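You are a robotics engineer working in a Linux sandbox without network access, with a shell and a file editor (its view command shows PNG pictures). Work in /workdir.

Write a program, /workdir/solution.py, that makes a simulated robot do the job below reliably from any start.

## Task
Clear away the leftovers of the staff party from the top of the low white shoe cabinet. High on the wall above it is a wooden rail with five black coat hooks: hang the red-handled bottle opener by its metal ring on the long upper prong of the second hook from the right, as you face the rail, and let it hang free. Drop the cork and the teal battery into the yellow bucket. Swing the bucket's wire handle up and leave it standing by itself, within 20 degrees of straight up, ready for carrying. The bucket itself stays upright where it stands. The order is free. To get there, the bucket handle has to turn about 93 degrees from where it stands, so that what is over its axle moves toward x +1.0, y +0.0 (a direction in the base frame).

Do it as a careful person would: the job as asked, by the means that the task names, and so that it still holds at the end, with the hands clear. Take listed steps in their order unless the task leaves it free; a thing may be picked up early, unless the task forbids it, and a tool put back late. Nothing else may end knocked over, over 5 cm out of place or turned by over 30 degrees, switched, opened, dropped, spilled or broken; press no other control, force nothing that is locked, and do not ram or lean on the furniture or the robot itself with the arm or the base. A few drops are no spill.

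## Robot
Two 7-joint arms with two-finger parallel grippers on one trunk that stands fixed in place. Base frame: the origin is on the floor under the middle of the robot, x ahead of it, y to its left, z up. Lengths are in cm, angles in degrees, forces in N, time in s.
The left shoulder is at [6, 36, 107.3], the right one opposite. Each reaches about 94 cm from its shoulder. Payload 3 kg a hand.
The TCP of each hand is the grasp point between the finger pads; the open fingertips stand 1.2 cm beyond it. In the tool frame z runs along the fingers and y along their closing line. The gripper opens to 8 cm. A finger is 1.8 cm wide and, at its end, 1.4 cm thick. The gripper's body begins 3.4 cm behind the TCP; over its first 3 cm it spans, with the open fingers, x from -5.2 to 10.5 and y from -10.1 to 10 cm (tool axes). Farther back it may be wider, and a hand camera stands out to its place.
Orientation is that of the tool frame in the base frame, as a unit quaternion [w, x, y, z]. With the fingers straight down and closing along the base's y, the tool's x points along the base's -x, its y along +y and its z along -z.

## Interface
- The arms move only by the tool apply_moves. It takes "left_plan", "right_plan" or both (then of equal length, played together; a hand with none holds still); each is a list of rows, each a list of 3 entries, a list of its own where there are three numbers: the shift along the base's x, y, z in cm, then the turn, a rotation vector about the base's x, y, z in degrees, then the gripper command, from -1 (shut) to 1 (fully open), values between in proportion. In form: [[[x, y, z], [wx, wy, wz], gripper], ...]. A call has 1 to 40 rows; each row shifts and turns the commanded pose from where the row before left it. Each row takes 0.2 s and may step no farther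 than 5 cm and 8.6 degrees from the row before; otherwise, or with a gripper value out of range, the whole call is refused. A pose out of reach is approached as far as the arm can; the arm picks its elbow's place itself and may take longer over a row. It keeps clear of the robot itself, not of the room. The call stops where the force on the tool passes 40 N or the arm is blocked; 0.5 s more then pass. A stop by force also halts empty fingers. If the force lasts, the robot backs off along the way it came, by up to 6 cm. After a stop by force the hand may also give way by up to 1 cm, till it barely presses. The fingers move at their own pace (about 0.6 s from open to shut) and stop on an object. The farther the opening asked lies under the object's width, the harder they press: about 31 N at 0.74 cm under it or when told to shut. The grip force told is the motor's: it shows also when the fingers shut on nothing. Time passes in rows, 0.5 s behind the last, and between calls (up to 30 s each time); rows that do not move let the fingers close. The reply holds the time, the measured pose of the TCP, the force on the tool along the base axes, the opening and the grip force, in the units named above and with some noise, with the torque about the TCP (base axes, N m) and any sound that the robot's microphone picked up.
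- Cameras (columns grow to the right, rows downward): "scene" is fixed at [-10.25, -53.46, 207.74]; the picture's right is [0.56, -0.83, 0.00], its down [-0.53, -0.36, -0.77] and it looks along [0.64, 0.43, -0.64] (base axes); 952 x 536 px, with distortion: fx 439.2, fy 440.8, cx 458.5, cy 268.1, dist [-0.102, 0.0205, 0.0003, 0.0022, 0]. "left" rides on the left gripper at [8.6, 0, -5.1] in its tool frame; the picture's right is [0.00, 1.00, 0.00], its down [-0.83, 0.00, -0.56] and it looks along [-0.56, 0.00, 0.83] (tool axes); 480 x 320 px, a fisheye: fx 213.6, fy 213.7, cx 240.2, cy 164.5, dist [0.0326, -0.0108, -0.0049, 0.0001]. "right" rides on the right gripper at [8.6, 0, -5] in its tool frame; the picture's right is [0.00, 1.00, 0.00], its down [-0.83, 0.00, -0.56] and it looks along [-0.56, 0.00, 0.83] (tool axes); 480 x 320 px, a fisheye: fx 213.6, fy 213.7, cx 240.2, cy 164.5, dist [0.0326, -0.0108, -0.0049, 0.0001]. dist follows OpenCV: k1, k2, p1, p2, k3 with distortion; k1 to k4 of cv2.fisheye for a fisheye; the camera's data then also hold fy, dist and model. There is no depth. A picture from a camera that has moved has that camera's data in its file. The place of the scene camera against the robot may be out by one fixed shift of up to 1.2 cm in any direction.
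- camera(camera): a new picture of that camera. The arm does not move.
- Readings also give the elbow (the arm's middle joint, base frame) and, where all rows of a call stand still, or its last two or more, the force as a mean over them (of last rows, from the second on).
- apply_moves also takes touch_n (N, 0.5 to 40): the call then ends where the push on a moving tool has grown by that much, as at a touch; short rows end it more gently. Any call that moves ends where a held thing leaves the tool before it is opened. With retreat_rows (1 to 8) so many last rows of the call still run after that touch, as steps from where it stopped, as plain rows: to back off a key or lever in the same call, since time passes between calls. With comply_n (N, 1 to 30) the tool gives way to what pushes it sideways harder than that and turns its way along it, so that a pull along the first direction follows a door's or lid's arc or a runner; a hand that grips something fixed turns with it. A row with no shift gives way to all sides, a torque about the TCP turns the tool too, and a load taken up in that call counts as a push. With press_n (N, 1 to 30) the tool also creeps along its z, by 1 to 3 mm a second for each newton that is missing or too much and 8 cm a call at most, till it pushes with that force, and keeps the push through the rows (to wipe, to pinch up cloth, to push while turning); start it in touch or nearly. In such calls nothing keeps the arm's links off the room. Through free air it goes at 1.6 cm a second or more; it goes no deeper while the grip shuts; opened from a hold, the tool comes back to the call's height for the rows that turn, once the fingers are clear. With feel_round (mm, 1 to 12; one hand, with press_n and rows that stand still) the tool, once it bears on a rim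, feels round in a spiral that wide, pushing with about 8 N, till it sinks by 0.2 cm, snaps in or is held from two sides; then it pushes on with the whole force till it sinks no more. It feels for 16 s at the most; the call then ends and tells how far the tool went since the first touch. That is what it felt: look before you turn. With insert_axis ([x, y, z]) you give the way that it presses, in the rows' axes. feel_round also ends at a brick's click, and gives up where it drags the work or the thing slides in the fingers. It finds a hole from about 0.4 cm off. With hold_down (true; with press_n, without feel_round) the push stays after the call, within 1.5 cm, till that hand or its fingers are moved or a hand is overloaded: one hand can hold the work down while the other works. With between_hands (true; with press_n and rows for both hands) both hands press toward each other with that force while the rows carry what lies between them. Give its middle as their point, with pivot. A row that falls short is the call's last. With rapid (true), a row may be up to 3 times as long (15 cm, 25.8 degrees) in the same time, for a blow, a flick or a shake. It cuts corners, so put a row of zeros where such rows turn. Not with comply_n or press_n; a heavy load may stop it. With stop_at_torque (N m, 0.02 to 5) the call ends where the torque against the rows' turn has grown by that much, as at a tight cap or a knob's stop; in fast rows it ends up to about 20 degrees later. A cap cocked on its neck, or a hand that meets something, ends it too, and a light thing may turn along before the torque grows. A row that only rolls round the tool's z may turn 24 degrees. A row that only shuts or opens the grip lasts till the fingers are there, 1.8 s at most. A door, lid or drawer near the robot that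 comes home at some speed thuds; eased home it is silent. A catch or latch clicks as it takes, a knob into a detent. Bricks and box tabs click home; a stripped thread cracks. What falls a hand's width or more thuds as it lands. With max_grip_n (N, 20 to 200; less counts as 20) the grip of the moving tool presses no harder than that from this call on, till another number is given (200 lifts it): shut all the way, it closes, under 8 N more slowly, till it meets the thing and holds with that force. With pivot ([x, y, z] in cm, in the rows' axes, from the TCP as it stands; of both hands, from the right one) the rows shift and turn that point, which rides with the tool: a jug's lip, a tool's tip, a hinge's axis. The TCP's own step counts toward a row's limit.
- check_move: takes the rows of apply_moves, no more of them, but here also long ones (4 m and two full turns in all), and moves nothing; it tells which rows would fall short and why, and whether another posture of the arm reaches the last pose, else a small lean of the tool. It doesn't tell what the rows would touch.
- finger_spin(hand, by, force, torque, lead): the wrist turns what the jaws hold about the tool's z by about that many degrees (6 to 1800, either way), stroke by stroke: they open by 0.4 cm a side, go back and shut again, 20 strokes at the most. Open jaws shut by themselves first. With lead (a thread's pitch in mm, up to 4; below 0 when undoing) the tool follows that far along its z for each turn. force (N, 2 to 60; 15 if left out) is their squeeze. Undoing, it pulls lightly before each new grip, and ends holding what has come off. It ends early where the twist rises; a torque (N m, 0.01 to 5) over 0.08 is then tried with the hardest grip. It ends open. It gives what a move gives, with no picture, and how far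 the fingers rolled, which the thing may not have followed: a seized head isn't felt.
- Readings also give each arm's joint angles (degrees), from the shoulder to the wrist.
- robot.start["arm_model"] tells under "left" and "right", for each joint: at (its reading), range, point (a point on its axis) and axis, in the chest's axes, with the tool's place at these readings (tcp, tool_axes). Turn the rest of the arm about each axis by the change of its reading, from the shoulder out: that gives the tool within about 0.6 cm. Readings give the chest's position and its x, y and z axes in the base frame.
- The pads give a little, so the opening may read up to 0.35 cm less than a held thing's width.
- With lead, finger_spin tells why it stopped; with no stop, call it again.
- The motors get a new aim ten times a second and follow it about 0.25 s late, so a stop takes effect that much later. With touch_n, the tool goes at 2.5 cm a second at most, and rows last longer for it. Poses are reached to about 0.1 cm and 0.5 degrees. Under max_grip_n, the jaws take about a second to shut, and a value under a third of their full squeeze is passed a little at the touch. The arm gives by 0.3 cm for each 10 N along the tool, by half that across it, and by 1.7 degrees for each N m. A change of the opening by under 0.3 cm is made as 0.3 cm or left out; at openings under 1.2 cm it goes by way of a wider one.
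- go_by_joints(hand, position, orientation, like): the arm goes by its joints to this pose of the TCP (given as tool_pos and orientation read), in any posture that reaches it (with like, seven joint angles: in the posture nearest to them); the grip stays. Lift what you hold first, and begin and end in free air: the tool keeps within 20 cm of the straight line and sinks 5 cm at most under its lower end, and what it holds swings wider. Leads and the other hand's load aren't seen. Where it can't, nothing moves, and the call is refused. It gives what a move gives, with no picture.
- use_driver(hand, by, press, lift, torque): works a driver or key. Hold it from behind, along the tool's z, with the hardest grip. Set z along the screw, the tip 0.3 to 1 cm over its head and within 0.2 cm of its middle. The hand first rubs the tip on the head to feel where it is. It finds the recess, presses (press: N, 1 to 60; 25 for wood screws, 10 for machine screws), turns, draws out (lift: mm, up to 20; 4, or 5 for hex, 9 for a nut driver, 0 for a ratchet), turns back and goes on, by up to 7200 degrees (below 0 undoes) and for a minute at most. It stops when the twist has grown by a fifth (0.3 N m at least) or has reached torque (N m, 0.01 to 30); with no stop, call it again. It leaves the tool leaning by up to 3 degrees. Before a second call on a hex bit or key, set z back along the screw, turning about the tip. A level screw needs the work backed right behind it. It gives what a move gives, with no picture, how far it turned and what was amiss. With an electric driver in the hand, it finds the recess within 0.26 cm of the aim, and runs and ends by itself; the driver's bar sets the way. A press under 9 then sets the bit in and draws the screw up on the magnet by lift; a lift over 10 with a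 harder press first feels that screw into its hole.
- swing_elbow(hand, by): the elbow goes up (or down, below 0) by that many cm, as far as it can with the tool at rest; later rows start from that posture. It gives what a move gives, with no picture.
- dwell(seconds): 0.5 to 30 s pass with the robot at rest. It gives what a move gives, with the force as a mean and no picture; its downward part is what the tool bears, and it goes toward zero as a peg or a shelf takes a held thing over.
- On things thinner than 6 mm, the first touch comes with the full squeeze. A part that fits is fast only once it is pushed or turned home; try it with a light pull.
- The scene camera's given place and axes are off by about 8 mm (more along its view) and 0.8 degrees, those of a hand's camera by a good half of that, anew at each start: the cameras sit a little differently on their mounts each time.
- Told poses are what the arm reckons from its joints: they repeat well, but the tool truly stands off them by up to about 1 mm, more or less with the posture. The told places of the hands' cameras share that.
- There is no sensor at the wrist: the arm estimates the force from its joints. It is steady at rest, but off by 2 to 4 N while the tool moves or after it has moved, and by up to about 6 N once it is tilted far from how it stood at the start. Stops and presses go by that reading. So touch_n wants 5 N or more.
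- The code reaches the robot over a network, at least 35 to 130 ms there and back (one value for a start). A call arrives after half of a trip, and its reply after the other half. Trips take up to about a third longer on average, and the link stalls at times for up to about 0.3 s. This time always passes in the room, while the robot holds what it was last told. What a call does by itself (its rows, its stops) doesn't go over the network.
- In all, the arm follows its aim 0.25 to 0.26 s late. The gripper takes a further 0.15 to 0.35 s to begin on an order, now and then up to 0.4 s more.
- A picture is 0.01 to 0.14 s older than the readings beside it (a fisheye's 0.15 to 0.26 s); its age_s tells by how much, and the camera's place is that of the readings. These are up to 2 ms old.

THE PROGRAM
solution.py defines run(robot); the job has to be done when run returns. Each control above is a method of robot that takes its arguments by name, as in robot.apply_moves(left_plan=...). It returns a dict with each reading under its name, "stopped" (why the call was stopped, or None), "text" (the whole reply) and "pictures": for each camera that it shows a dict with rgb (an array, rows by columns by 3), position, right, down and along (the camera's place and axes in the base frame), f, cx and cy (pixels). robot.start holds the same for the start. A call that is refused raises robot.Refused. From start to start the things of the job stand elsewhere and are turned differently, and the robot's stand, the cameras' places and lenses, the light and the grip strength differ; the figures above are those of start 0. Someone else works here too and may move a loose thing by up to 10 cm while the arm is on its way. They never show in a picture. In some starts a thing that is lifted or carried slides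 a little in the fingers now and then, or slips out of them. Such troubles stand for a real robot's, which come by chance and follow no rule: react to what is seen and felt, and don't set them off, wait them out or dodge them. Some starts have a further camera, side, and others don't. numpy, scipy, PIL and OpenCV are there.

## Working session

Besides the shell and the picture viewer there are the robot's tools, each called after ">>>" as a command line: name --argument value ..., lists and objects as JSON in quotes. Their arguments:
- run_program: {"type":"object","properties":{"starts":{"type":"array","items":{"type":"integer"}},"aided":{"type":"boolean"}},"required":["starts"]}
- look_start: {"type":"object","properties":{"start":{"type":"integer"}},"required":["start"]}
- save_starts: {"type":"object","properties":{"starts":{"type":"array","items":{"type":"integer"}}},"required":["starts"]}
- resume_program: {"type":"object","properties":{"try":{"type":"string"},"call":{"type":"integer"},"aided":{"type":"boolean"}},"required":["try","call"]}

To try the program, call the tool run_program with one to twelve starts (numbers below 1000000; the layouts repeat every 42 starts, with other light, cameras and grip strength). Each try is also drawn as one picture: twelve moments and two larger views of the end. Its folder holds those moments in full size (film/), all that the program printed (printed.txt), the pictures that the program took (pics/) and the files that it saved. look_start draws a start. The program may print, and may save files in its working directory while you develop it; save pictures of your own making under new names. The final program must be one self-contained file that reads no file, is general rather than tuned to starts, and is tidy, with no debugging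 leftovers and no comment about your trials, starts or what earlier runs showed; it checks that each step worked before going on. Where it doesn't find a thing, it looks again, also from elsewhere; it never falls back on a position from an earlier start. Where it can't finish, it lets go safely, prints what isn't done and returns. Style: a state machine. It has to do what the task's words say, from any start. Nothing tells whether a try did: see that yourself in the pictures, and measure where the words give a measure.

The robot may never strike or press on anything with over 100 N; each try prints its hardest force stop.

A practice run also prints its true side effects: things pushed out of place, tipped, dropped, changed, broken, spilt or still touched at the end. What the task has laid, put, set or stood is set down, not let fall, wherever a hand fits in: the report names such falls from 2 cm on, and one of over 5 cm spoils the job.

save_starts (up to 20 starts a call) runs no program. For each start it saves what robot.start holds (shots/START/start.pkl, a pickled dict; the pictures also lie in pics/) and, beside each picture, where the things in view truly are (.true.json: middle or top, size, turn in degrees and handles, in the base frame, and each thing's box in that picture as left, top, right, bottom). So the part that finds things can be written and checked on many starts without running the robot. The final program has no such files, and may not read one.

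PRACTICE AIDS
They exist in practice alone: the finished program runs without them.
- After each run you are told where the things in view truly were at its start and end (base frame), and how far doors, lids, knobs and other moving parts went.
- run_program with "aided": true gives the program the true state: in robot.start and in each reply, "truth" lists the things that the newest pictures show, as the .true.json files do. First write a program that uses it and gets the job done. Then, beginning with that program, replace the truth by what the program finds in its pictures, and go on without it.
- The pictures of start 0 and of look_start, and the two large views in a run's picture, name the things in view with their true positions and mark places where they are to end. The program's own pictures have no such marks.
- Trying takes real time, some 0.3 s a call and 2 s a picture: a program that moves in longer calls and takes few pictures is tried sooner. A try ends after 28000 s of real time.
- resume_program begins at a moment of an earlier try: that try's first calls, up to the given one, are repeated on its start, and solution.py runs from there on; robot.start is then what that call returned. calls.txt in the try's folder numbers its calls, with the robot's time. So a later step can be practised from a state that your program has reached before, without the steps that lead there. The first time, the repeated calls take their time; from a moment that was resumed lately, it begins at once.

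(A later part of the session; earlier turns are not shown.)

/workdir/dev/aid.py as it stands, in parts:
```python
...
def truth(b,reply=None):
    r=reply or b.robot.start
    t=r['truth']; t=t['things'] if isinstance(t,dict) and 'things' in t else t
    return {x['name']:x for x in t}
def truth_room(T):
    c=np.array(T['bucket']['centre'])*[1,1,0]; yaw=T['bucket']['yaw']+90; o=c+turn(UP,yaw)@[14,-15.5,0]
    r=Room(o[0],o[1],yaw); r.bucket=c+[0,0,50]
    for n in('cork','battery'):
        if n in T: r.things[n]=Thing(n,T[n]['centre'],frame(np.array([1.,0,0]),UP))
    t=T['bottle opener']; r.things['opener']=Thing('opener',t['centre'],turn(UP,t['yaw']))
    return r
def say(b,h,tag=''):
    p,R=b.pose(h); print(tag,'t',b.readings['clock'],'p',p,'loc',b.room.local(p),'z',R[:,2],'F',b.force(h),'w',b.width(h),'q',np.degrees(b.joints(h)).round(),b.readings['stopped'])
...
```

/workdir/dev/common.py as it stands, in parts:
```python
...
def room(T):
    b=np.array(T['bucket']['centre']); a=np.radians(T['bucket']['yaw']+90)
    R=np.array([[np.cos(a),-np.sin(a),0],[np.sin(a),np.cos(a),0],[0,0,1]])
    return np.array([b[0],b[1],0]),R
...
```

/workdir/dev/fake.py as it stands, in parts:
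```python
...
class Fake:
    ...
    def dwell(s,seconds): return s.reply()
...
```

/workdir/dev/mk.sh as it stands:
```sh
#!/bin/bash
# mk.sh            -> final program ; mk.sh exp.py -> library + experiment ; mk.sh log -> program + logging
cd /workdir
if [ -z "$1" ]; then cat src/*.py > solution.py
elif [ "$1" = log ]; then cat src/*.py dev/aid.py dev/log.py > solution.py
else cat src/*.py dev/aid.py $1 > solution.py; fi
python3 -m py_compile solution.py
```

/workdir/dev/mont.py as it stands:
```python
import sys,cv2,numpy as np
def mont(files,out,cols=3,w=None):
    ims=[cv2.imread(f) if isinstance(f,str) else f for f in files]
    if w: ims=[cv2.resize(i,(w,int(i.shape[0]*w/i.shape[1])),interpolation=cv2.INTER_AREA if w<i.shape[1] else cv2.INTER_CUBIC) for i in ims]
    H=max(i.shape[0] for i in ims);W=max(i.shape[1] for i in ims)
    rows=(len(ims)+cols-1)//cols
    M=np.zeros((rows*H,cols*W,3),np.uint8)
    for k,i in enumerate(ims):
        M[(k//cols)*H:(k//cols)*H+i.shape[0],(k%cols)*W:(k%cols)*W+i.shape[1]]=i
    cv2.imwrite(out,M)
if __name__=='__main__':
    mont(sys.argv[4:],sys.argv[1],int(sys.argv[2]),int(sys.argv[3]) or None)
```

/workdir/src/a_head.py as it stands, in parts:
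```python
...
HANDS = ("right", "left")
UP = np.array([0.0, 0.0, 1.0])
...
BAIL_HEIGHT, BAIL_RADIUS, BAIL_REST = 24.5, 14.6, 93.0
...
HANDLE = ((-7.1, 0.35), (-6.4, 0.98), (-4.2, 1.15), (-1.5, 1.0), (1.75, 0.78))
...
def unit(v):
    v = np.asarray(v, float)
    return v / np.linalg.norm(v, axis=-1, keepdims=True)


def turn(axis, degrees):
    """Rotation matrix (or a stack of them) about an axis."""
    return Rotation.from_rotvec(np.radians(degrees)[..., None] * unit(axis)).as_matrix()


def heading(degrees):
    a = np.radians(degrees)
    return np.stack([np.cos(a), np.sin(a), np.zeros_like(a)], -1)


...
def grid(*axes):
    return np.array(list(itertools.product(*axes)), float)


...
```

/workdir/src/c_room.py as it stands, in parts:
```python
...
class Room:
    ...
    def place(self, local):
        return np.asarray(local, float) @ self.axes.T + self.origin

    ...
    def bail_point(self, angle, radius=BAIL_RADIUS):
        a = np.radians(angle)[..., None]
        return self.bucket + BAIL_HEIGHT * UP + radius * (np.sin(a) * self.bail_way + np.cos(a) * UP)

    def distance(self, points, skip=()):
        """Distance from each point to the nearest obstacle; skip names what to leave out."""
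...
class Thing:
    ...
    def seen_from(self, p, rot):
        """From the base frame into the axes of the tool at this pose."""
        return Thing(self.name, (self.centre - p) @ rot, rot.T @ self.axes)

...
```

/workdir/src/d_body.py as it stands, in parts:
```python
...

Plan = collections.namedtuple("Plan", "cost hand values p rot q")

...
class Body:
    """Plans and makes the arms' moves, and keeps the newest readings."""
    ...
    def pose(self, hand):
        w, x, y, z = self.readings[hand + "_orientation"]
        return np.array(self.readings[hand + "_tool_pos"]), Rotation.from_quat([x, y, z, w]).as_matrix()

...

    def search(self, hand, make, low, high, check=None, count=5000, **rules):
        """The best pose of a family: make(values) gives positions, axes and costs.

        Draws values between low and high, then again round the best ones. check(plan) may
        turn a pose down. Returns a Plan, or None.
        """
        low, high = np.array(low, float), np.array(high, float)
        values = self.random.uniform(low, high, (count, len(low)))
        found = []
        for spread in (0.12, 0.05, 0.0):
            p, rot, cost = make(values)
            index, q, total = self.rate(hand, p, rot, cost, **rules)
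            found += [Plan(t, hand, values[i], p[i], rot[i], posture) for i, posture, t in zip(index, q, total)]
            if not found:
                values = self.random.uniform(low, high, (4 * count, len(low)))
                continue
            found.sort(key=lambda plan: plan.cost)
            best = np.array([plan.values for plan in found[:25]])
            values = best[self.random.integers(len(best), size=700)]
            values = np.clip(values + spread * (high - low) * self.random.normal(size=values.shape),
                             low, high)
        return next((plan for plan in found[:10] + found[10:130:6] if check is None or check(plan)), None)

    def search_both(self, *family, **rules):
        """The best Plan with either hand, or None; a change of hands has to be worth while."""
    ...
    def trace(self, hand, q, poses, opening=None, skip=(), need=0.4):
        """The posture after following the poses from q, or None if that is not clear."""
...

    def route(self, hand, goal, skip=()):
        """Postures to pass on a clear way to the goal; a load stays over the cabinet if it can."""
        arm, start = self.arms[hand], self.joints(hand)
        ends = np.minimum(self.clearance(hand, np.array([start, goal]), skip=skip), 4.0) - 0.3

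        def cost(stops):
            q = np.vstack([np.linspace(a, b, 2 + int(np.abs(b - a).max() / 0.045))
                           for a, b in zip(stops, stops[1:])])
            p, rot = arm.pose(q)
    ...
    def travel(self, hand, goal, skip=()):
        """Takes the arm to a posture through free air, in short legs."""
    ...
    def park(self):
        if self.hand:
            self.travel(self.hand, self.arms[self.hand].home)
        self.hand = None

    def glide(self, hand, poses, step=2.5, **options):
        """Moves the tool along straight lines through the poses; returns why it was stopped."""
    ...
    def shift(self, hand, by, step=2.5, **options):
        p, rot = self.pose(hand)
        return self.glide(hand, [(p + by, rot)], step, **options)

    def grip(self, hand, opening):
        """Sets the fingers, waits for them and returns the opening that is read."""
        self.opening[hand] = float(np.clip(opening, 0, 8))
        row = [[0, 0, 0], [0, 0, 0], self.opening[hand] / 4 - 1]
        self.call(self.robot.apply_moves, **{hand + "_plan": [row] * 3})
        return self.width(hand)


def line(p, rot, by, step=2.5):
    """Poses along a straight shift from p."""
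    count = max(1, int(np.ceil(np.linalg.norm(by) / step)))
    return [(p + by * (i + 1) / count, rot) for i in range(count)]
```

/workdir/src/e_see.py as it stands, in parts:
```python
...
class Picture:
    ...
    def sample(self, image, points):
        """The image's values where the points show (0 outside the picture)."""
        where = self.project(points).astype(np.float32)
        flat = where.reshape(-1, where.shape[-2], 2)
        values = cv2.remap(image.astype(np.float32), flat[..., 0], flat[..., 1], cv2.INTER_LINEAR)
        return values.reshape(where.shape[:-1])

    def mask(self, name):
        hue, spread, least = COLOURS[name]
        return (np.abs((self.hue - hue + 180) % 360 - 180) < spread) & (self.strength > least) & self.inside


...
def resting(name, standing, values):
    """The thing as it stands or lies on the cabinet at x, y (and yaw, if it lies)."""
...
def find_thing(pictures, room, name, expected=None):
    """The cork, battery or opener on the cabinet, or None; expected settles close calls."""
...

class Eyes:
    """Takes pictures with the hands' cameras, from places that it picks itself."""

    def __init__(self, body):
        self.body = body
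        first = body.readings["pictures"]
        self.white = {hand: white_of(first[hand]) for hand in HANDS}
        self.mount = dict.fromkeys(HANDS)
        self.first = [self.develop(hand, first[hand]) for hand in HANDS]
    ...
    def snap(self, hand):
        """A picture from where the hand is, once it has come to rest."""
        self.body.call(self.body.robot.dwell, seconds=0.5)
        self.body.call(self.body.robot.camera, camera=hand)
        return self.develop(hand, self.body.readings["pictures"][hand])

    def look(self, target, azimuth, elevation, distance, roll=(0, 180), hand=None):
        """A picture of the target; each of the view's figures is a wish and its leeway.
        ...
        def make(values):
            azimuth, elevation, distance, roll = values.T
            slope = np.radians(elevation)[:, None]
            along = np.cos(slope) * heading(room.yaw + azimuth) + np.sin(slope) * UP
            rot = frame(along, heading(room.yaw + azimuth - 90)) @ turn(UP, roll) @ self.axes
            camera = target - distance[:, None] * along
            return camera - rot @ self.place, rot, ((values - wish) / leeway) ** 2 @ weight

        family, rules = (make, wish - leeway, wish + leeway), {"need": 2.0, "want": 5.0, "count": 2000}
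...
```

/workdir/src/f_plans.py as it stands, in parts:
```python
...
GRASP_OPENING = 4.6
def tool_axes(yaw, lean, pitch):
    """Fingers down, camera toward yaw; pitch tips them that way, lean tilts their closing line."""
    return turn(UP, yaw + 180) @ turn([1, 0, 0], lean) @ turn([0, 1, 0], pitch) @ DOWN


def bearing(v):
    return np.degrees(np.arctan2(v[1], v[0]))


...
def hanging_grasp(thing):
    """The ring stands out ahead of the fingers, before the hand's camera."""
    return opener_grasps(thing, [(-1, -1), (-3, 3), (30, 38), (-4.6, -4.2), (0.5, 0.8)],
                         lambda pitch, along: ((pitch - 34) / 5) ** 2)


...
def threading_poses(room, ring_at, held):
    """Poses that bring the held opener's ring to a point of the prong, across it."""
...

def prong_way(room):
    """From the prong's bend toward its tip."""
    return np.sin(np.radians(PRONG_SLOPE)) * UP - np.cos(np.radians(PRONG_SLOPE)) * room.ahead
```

```bash
cd /workdir; export OMP_NUM_THREADS=1 OPENBLAS_NUM_THREADS=1
python3 - <<'E'
def sub(f,old,new):
    s=open(f).read(); assert old in s,(f,old); open(f,'w').write(s.replace(old,new,1))
f='src/d_body.py'
sub(f,'Plan = collections.namedtuple("Plan", "cost hand values p rot q")','''# A pose (p, rot) of a family, its posture q and the posture from which it is approached.
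Plan = collections.namedtuple("Plan", "cost hand values p rot q before")''')
sub(f,'def search(self, hand, make, low, high, check=None, count=5000, **rules):','def search(self, hand, make, low, high, approach=lambda plan: plan.q, count=5000, **rules):')
sub(f,'''check(plan) may
        turn a pose down. Returns a Plan, or None.''','''approach(plan) gives
        the posture to come from, or None to turn the pose down. Returns a Plan, or None.''')
sub(f,'p[i], rot[i], posture) for','p[i], rot[i], posture, None) for')
sub(f,'''        return next((plan for plan in found[:10] + found[10:130:6] if check is None or check(plan)), None)
''','''        for plan in found[:10] + found[10:130:6]:
            before = approach(plan)
            if before is not None:
                return plan._replace(before=before)
        return None
''')
sub(f,'''    def route(self''','''    def back_off(self, plan, by, opening=None, skip=()):
        """The posture after a straight shift from the planned pose, or None."""
        return self.trace(plan.hand, plan.q, line(plan.p, plan.rot, by), opening, skip)

    def route(self''')
f='src/e_see.py'
sub(f,'''            return camera - rot @ self.place, rot, ((values - wish) / leeway) ** 2 @ weight
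''','''            sight = np.linspace(camera, target - 6 * along, 10)
            blocked = np.maximum(0, 3 - room.distance(sight, ("cabinet", "rail", "hollow", "bail")).min(0))
            return camera - rot @ self.place, rot, ((values - wish) / leeway) ** 2 @ weight + 3 * blocked
''')
sub(f,'''class Eyes:''','''def find_bail(picture, room, ways, angles):
    """The way (bearing) and angle of the handle whose white grip shows against the bucket."""
    way, angle = grid(ways, angles).T
    out = np.sin(np.radians(angle))[:, None] * heading(way) + np.cos(np.radians(angle))[:, None] * UP
    middle, axle = room.bail_point(0, 0) + BAIL_RADIUS * out, heading(way + 90)
    side = unit(np.cross(axle, middle - picture.position))

    def yellow(along, across):
        points = middle[:, None] + np.array(along)[:, None] * axle[:, None] + across * side[:, None]
        return picture.sample(cv2.blur(np.float32(picture.mask("bucket")), (3, 3)), points).mean(1)

    along = np.linspace(-4, 4, 9)
    score = (np.minimum(yellow(along, -1.6), yellow(along, 1.6))
             - np.mean([yellow(np.linspace(-4.8, 4.8, 13), across) for across in (-0.7, 0, 0.7)], 0))
    best = score > score.max() - 0.03
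    return (way[best].mean(), angle[best].mean()) if score.max() > 0.5 else None


class Eyes:''')
f='src/f_plans.py'
sub(f,'''def prong_way''','''def dragging_poses(thing):
    """Poses that set the shut fingers' lowest edge on the opener's handle."""

    def make(values):
        yaw, lean, pitch, along = values.T
        rot = tool_axes(yaw, lean, pitch)
        edge = 1.2 * rot[:, :, 2] - 0.9 * np.clip(rot[:, 2:, 0] / 0.15, -1, 1) * rot[:, :, 0]
        point = thing.centre + along[:, None] * thing.along + np.interp(along, *np.transpose(HANDLE))[:, None] * UP
        return point - edge, rot, (lean / 6) ** 2 + (pitch / 45) ** 2 + ((along + 2) / 2.5) ** 2

    return make, (-180, -10, -50, -6.2), (180, 10, 50, 1.5)


def swinging_poses(room, angles, first_pitch, last_pitch, yaw, flip):
    """Poses in which the shut fingers' flat side bears on the handle's grip from behind."""
    share = np.clip(1 - np.asarray(angles) / BAIL_REST, 0, 1)
    pitch = first_pitch + share * (last_pitch - first_pitch)
    rot = tool_axes(bearing(-room.bail_way) + yaw, 0 * pitch, 90 - pitch)
    beyond = np.clip(0.7 + 6 * share, 0, 1.5)
    p = room.bail_point(angles) - 2.0 * rot[..., 0] + (beyond - 1.2)[..., None] * rot[..., 2]
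    return p, rot @ turn(UP, 180.0 * flip)


def prong_way''')
E
cat > dev/exp1.py <<'E'
def run(robot):
    b=Body(robot); e=Eyes(b); tr=truth_room(truth(b)); b.room=r=tr; h='right'
    tip=r.place([-7.33,-13.55,170.0]); h=min(HANDS,key=lambda h:np.linalg.norm(b.arms[h].shoulder-tip))
    o=r.things['opener']; o=r.things['opener']=resting('opener',False,[*o.centre[:2],bearing(o.along)])
    def way(pl):
        z,y=pl.rot[:,2],pl.rot[:,1]; up=unit(UP-y[2]*y)
        for w in(-z,unit(up-z),up):
            q=b.back_off(pl,7*w,GRASP_OPENING,('opener',))
            if q is not None: return q
    pl=b.search(h,*hanging_grasp(o),way,opening=GRASP_OPENING,skip=('opener',)); print(pl.values)
    b.grip(h,GRASP_OPENING); b.travel(h,pl.before)
    s=find_thing([e.snap(h)],r,'opener',o); print('seen',s.centre-o.centre,bearing(s.along)-bearing(o.along))
    p,R,_=hanging_grasp(s)[0](pl.values[None]); print(b.glide(h,[(p[0],R[0])],1.0,touch_n=8)); e.snap(h); say(b,h,'at')
    print('grip',b.grip(h,0)); say(b,h,'shut'); e.snap(h); b.held=s.seen_from(*b.pose(h)); del r.things['opener']; print('held',b.held.centre,b.held.axes)
    b.shift(h,6*UP); e.snap(h); snap(b,h,['bottle opener']); say(b,h)
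    w=prong_way(r)
    pl=b.search(h,*threading_poses(r,tip-3.3*w,b.held),lambda pl:b.back_off(pl,9*w,skip=('load',)),skip=('load',)); print(pl.values,np.degrees(pl.q))
    b.travel(h,pl.before); e.snap(h); say(b,h,'pre'); snap(b,h,['bottle opener'])
    for k in(5,3.3,1.6,0):
        b.glide(h,[(pl.p+k*w,pl.rot)],0.5,touch_n=7); say(b,h,k); e.snap(h)
    snap(b,'scene',['bottle opener'])
    al=pl.rot@b.held.along; b.shift(h,-2*al,0.2,touch_n=5); say(b,h,'pull'); print((b.pose(h)[0]-pl.p)@al); e.snap(h)
    b.grip(h,5); b.held=None; say(b,h,'open'); e.snap(h); b.shift(h,-8*pl.rot[:,2],1.5); e.snap(h); snap(b,h,['bottle opener']); robot.dwell(seconds=3); snap(b,h,['bottle opener']); snap(b,'scene',['bottle opener'])
    e.look(tip-7*UP,(40,15),(0,15),(22,5),(0,180),h)
    # handle
    pic=e.look(r.bail_point(93.),(0,20),(-25,15),(25,5)); print('bail',find_bail(pic,r,r.yaw+180+np.arange(-40,41,1),[93]),r.yaw+180)
    def make(v):
        p,R=swinging_poses(r,np.full(len(v),100.),v[:,0],v[:,1],v[:,2],v[:,3]>0); return p,R,((v[:,0]-20)/15)**2+((v[:,1]-70)/15)**2+(v[:,2]/10)**2+(v[:,3]>0)*1.
    def ok(pl):
        v=pl.values; P=list(zip(*swinging_poses(r,np.arange(96,-1,-8.),v[0],v[1],v[2],v[3]>0)))
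        if b.trace(pl.hand,pl.q,P,0,('bail','hollow'),0) is not None: return b.back_off(pl,-5*pl.rot[:,2],0,('bail',))
    pl=b.search_both(make,(5,45,-15,-1),(35,85,15,1),ok,opening=0,skip=('bail',),need=0.2,want=1.0); h=pl.hand; print(h,pl.values,np.degrees(pl.q))
    if b.hand!=h: b.park()
    b.grip(h,0); b.travel(h,pl.before); v=pl.values; last=100.
    P=lambda A:list(zip(*swinging_poses(r,np.array(A,float),v[0],v[1],v[2],v[3]>0)))
    b.glide(h,P([100]),1)
    for a in(50,35,28,22,16,10,5,0):
        print(b.glide(h,P(np.linspace(last,a,int((last-a)/4)+2)[1:]),0.8)); last=a; snap(b,h,['bucket handle']); say(b,h,a)
        if a<45: b.glide(h,P([a+4,a+8]),0.5); robot.dwell(seconds=3); print('backed'); snap(b,h,['bucket handle','bucket']); last=a+8
    b.shift(h,-6*b.pose(h)[1][:,2]); r.bail_angle=0; b.grip(h,8)
    pic=e.look(r.bail_point(0.),(0,180),(-80,10),(20,6)); print('bail',find_bail(pic,r,[r.yaw+180],np.arange(-50,51,1)))
E
dev/mk.sh dev/exp1.py
```

```text
(no output)
```

>>> run_program --starts '[38,22]' --aided true

```text
start 38: the program ran to its end; ended at 152 s after 109 calls; force stops 0; side effects: none; picture: runs/010_start38/film.png
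truly, at the start (base frame, cm): bottle opener middle [71.1, -53.6, 51.2], turned -13.0 degrees; fourth coat hooks hook top [84.5, -34.0, 166.8], turned -90.0 degrees; battery middle [82.1, -31.6, 52.4], turned 119.0 degrees; bucket middle [75.0, -5.0, 63.2], turned -90.0 degrees; cork middle [66.8, -45.1, 51.7], turned -88.0 degrees; bucket handle middle [61.7, -5.0, 73.8], turned to 93.0 degrees (shut 93.0, open -93.0); key cabinet door middle [65.1, 49.8, 148.0], turned to 0.0 degrees (shut 0.0, open 105.0)
truly, at the end (base frame, cm): bottle opener middle [82.0, -34.4, 161.1], turned -19.0 degrees; fourth coat hooks hook top [84.5, -34.0, 166.8], turned -90.0 degrees; battery middle [82.1, -31.6, 52.4], turned 119.0 degrees; bucket middle [75.6, -5.0, 63.2], turned -90.0 degrees; cork middle [66.8, -45.1, 51.7], turned -88.0 degrees; bucket handle middle [75.1, -5.0, 87.8], turned to 2.2 degrees (shut 93.0, open -93.0); key cabinet door middle [65.1, 49.8, 148.0], turned to 0.0 degrees (shut 0.0, open 105.0)
truly, parts that move: bucket handle turns from 93 (shut) to -93 (open) degrees: 93 at the start, 2.2 to 93 on the way, 2.2 at the end; key cabinet door turns from 0 (shut) to 105 (open) degrees: 0 at the start, 0 to 0 on the way, 0 at the end; shoe cabinet flap turns from 0 (shut) to 90 (open) degrees: -0 at the start, -0 to -0 on the way, -0 at the end
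   85.88] z [ 0.58 -0.01 -0.82] F [ 0.6 -1.5 -1.9] w 0.0 q [ 37.  34. -14. 111. -63.  10. -91.] None
backed
   TRUTH bucket handle {'centre': [67.4, -4.9, 85.0], 'now': 37.8}
   TRUTH bucket {'centre': [75.6, -5.0, 63.2], 'size': [28.0, 27.6, 26.5], 'yaw': -90.0, 'tilt': 0, 'foot_top_z': [50.0, 76.5]}
None
   TRUTH bucket handle {'centre': [70.1, -5.0, 86.6], 'now': 24.3}
22 t 111.0 p [67.97 -5.07 86.72] loc [-21.03  15.43  86.72] z [ 0.53 -0.01 -0.85] F [ 0.9 -1.8 -0.5] w 0.0 q [  30.   34.   -6.  109.  -53.   13. -104.] None
backed
   TRUTH bucket handle {'centre': [68.5, -5.0, 85.8], 'now': 32.1}
   TRUTH bucket {'centre': [75.6, -5.0, 63.2], 'size': [28.0, 27.6, 26.5], 'yaw': -90.0, 'tilt': 0, 'foot_top_z': [50.0, 76.5]}
None
   TRUTH bucket handle {'centre': [71.4, -5.0, 87.1], 'now': 18.3}
16 t 118.6 p [69.38 -5.   87.31] loc [-19.62  15.5   87.31] z [ 0.48 -0.01 -0.87] F [ 1.3 -0.9 -0.5] w 0.0 q [  24.   35.    1.  106.  -46.   17. -113.] None
backed
   TRUTH bucket handle {'centre': [69.7, -5.0, 86.4], 'now': 26.4}
   TRUTH bucket {'centre': [75.6, -5.0, 63.2], 'size': [28.0, 27.6, 26.5], 'yaw': -90.0, 'tilt': 0, 'foot_top_z': [50.0, 76.5]}
None
   TRUTH bucket handle {'centre': [72.7, -5.0, 87.5], 'now': 12.4}
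10 t 126.3 p [70.77 -5.02 87.72] loc [-18.23  15.48  87.72] z [ 0.44 -0.01 -0.9 ] F [-0.1 -0.3 -0.9] w 0.0 q [  20.   36.    6.  103.  -40.   22. -120.] None
backed
   TRUTH bucket handle {'centre': [71.0, -5.0, 87.0], 'now': 20.1}
   TRUTH bucket {'centre': [75.6, -5.0, 63.2], 'size': [28.0, 27.6, 26.5], 'yaw': -90.0, 'tilt': 0, 'foot_top_z': [50.0, 76.5]}
None
   TRUTH bucket handle {'centre': [73.8, -5.0, 87.7], 'now': 7.5}
5 t 133.5 p [71.97 -4.91 88.  ] loc [-17.03  15.59  88.  ] z [ 0.39 -0.   -0.92] F [ 1.8 -1.3 -0.1] w 0.0 q [  16.   38.   10.   99.  -36.   26. -126.] None
backed
   TRUTH bucket handle {'centre': [73.8, -5.0, 87.7], 'now': 7.5}
   TRUTH bucket {'centre': [75.6, -5.0, 63.2], 'size': [28.0, 27.6, 26.5], 'yaw': -90.0, 'tilt': 0, 'foot_top_z': [50.0, 76.5]}
None
   TRUTH bucket handle {'centre': [75.1, -5.0, 87.8], 'now': 2.2}
0 t 141.1 p [73.25 -5.06 88.08] loc [-15.75  15.44  88.08] z [ 0.34 -0.01 -0.94] F [ 1.8 -0.4  0.6] w 0.0 q [  14.   40.   13.   94.  -33.   31. -131.] None
backed
   TRUTH bucket handle {'centre': [75.1, -5.0, 87.8], 'now': 2.2}
   TRUTH bucket {'centre': [75.6, -5.0, 63.2], 'size': [28.0, 27.6, 26.5], 'yaw': -90.0, 'tilt': 0, 'foot_top_z': [50.0, 76.5]}
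bail (np.float64(180.0), np.float64(-1.0))

start 22: the program crashed; ended at 82 s after 66 calls; force stops 0; side effects: none; picture: runs/010_start22/film.png
truly, at the start (base frame, cm): bottle opener middle [76.8, 20.8, 51.2], turned -14.0 degrees; fourth coat hooks hook top [73.2, 39.2, 166.8], turned -45.0 degrees; battery middle [55.0, 37.8, 52.4], turned -29.0 degrees; bucket middle [46.0, 53.0, 63.2], turned -45.0 degrees; cork middle [57.7, 30.8, 51.7], turned 58.0 degrees; bucket handle middle [36.6, 43.6, 73.8], turned to 93.0 degrees (shut 93.0, open -93.0)
truly, at the end (base frame, cm): bottle opener middle [71.3, 37.2, 161.2], turned 37.0 degrees; fourth coat hooks hook top [73.2, 39.2, 166.8], turned -45.0 degrees; battery middle [55.0, 37.8, 52.4], turned -29.0 degrees; bucket middle [46.0, 53.0, 63.2], turned -45.0 degrees; cork middle [57.7, 30.8, 51.7], turned 58.0 degrees; bucket handle middle [36.6, 43.6, 73.8], turned to 93.0 degrees (shut 93.0, open -93.0)
truly, parts that move: bucket handle turns from 93 (shut) to -93 (open) degrees: 93 at the start, 93 to 93 on the way, 93 at the end; shoe cabinet flap turns from 0 (shut) to 90 (open) degrees: -0 at the start, -0 to -0 on the way, -0 at the end
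31.   57.  -80.   73. -122.] None
   TRUTH bottle opener {'centre': [66.0, 32.2, 170.7], 'size': [14.0, 4.1, 2.3], 'yaw': 45.0, 'tilt': 53, 'foot_top_z': [164.4, 177.0]}
5 t 38.0 p [ 65.27  31.57 164.2 ] loc [-15.53 -13.28 164.2 ] z [ 0.72  0.7  -0.05] F [3.8 1.7 2.8] w 2.18 q [  -9.    1.   29.   66.  -77.   67. -117.] None
3.3 t 40.6 p [ 66.15  32.29 162.85] loc [-14.4  -13.39 162.85] z [ 0.72  0.69 -0.05] F [4.3 2.4 2.5] w 2.18 q [ -10.    1.   28.   68.  -76.   65. -115.] None
1.6 t 43.2 p [ 66.81  33.09 161.52] loc [-13.36 -13.29 161.52] z [ 0.72  0.69 -0.05] F [3.9 1.8 2.6] w 2.18 q [ -11.   -0.   26.   71.  -76.   63. -114.] None
0 t 45.8 p [ 67.62  33.79 160.36] loc [-12.3  -13.37 160.36] z [ 0.72  0.69 -0.05] F [3.5 1.4 2. ] w 2.18 q [ -11.   -0.   26.   73.  -76.   61. -113.] None
   TRUTH bottle opener {'centre': [70.1, 36.2, 163.7], 'size': [14.0, 4.1, 2.3], 'yaw': 45.0, 'tilt': 53, 'foot_top_z': [157.4, 170.0]}
pull t 49.0 p [ 67.26  33.49 159.69] loc [-12.76 -13.33 159.69] z [ 0.72  0.69 -0.05] F [5.1 1.2 2.3] w 2.18 q [ -11.   -2.   26.   76.  -76.   61. -111.] stopped in row 6 (left hand): the force on the tool changed by as much as was asked; the commanded pose now lies on the row's line, as far along as the tool got
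-0.7698384177570575
open t 51.8 p [ 67.26  33.48 159.69] loc [-12.77 -13.34 159.69] z [ 0.72  0.69 -0.05] F [5.  1.  2.5] w 4.98 q [ -11.   -2.   26.   76.  -76.   61. -111.] None
   TRUTH bottle opener {'centre': [71.3, 37.2, 161.2], 'size': [14.0, 4.1, 2.3], 'yaw': 37.0, 'tilt': 68, 'foot_top_z': [154.2, 168.3]}
   TRUTH bottle opener {'centre': [71.3, 37.2, 161.2], 'size': [14.0, 4.1, 2.3], 'yaw': 37.0, 'tilt': 68, 'foot_top_z': [154.2, 168.3]}
   TRUTH bottle opener {'centre': [71.3, 37.2, 161.2], 'size': [14.0, 4.1, 2.3], 'yaw': 37.0, 'tilt': 68, 'foot_top_z': [154.2, 168.3]}
bail (np.float64(224.0), np.float64(93.0)) 225.0
Traceback (most recent call last):
  File "solution.py", line 1101, in run
    pl=b.search_both(make,(5,45,-15,-1),(35,85,15,1),ok,opening=0,skip=('bail',),need=0.2,want=1.0); h=pl.hand; print(h,pl.values,np.degrees(pl.q))
                                                                                                       ^^^^^^^
AttributeError: 'NoneType' object has no attribute 'hand'
```

```bash
cd /workdir; cut -c1-220 runs/010_start38/printed.txt | head -42; ls runs/010_start38/pics/*.png | xargs -n1 basename | tr '\n' ' '; python3 dev/mont.py /tmp/m.png 4 0 $(ls runs/010_start38/pics/*right.png | tail -n +2 | sed -n '1p;2p;3p;5p;6p;8p;9p;10p;11p;12p;13p;14p;15p;18p;19p;20p')
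```

```text
[-1.   -0.82 31.82 -4.58  0.69]
seen [0.23 0.02 0.  ] -0.4149533139687911
None
at t 18.5 p [ 66.94 -52.49  51.82] loc [-22.06 -31.99  51.82] z [ 0.52 -0.11 -0.85] F [ 1.7 -0.7  1.8] w 4.6 q [ -11.   86.  -10.   87.  -19.  -26. -156.] None
grip 2.2
shut t 20.5 p [ 66.93 -52.49  51.81] loc [-22.07 -31.99  51.81] z [ 0.52 -0.11 -0.85] F [ 1.6 -0.7  2. ] w 2.2 q [ -11.   86.  -10.   87.  -19.  -26. -156.] None
held [3.33 0.06 3.22] [[ 0.81 -0.01  0.59]
 [ 0.   -1.   -0.01]
 [ 0.59  0.01 -0.81]]
   TRUTH bottle opener {'centre': [71.1, -53.5, 57.2], 'size': [14.0, 4.1, 2.3], 'yaw': -13.0, 'tilt': 0, 'foot_top_z': [56.0, 58.3]}
 t 24.1 p [ 66.93 -52.41  57.83] loc [-22.07 -31.91  57.83] z [ 0.52 -0.11 -0.85] F [ 1.1 -1.9 -0.5] w 2.2 q [  -9.   75.  -11.   99.  -21.  -27. -154.] None
[-0.4  49.98  0.53] [  -1.46   10.42    3.46   67.56   -4.34   16.06 -175.68]
pre t 39.2 p [ 71.28 -34.   167.13] loc [-17.72 -13.5  167.13] z [ 1.    0.01 -0.07] F [ 0.7 -0.9 -1.3] w 2.2 q [   4.    6.   -2.   62.   -2.   26. -177.] None
   TRUTH bottle opener {'centre': [74.4, -34.1, 170.3], 'size': [14.0, 4.1, 2.3], 'yaw': -1.0, 'tilt': 54, 'foot_top_z': [163.9, 176.6]}
5 t 42.4 p [ 73.73 -34.02 164.28] loc [-15.27 -13.52 164.28] z [ 1.    0.02 -0.07] F [ 2.2 -0.6 -1.1] w 2.2 q [   3.    7.   -2.   65.   -1.   21. -178.] None
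3.3 t 45.1 p [ 74.77 -33.93 162.86] loc [-14.23 -13.43 162.86] z [ 1.    0.02 -0.07] F [ 3.4 -0.1 -0.5] w 2.2 q [   3.    8.   -2.   66.   -1.   20. -178.] None
1.6 t 47.7 p [ 75.85 -33.98 161.58] loc [-13.15 -13.48 161.58] z [ 1.    0.01 -0.07] F [ 1.6 -1.1  0.9] w 2.2 q [   4.    9.   -2.   67.   -2.   18. -176.] None
0 t 50.3 p [ 76.95 -34.01 160.24] loc [-12.05 -13.51 160.24] z [ 1.    0.02 -0.07] F [ 3.  -0.7 -1.2] w 2.2 q [   3.   10.   -2.   68.   -1.   16. -178.] None
   TRUTH bottle opener {'centre': [80.1, -34.1, 163.4], 'size': [14.0, 4.1, 2.3], 'yaw': 0.0, 'tilt': 54, 'foot_top_z': [157.0, 169.8]}
pull t 53.3 p [ 76.57 -33.98 159.83] loc [-12.43 -13.48 159.83] z [ 1.    0.02 -0.07] F [ 2.  -1.2 -1.1] w 2.2 q [   3.    9.   -2.   70.   -2.   15. -178.] stopped in row 5 (right hand): the force on the tool changed by
-0.5526533549307332
open t 56.2 p [ 76.57 -33.98 159.84] loc [-12.43 -13.48 159.84] z [ 1.    0.02 -0.07] F [ 2.2 -1.2 -0.9] w 5.0 q [   3.    9.   -2.   70.   -2.   15. -178.] None
   TRUTH bottle opener {'centre': [82.0, -34.4, 161.1], 'size': [14.0, 4.1, 2.3], 'yaw': -19.0, 'tilt': 73, 'foot_top_z': [153.9, 168.3]}
   TRUTH bottle opener {'centre': [82.0, -34.4, 161.1], 'size': [14.0, 4.1, 2.3], 'yaw': -19.0, 'tilt': 73, 'foot_top_z': [153.9, 168.3]}
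   TRUTH bottle opener {'centre': [82.0, -34.4, 161.1], 'size': [14.0, 4.1, 2.3], 'yaw': -19.0, 'tilt': 73, 'foot_top_z': [153.9, 168.3]}
bail (np.float64(180.5), np.float64(93.0)) 180.0
right [19.87 69.84 -0.7  -0.47] [  56.34   53.81  -16.96  112.61 -130.23   50.21   -2.29]
None
   TRUTH bucket handle {'centre': [65.1, -5.0, 82.7], 'now': 51.8}
50 t 93.3 p [62.67 -4.97 82.24] loc [-26.33  15.53  82.24] z [ 0.73 -0.01 -0.68] F [ 0.4 -1.7 -1. ] w 0.0 q [  50.   37.  -24.  111. -113.   13.  -34.] None
None
   TRUTH bucket handle {'centre': [67.6, -5.0, 85.1], 'now': 37.1}
35 t 95.7 p [65.27 -5.03 84.93] loc [-23.73  15.47  84.93] z [ 0.63 -0.01 -0.78] F [ 1.5 -1.8 -1.6] w 0.0 q [ 44.  36. -22. 111. -80.   7. -71.] None
backed
   TRUTH bucket handle {'centre': [66.2, -5.0, 83.9], 'now': 44.9}
   TRUTH bucket {'centre': [75.6, -5.0, 63.2], 'size': [28.0, 27.6, 26.5], 'yaw': -90.0, 'tilt': 0, 'foot_top_z': [50.0, 76.5]}
None
   TRUTH bucket handle {'centre': [68.9, -5.0, 85.9], 'now': 30.5}
28 t 103.4 p [66.64 -5.   85.88] loc [-22.36  15.5   85.88] z [ 0.58 -0.01 -0.82] F [ 0.6 -1.5 -1.9] w 0.0 q [ 37.  34. -14. 111. -63.  10. -91.] None
backed
   TRUTH bucket handle {'centre': [67.4, -4.9, 85.0], 'now': 37.8}
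   TRUTH bucket {'centre': [75.6, -5.0, 63.2], 'size': [28.0, 27.6, 26.5], 'yaw': -90.0, 'tilt': 0, 'foot_top_z': [50.0, 76.5]}
000_left.png 000_right.png 000_scene.png 011_right.png 015_right.png 018_right.png 022_right.png 023_right.png 033_right.png 034_right.png 038_right.png 041_right.png 045_right.png 048_right.png 049_scene.png 052_right.png 056_right.png 059_right.png 060_right.png 063_right.png 064_scene.png 067_right.png 074_right.png 083_right.png 085_right.png 089_right.png 091_right.png 095_right.png 097_right.png 101_right.png 103_right.png 107_right.png 109_right.png 113_right.png 115_right.png 119_right.png 121_right.png 125_right.png 130_right.png 
```

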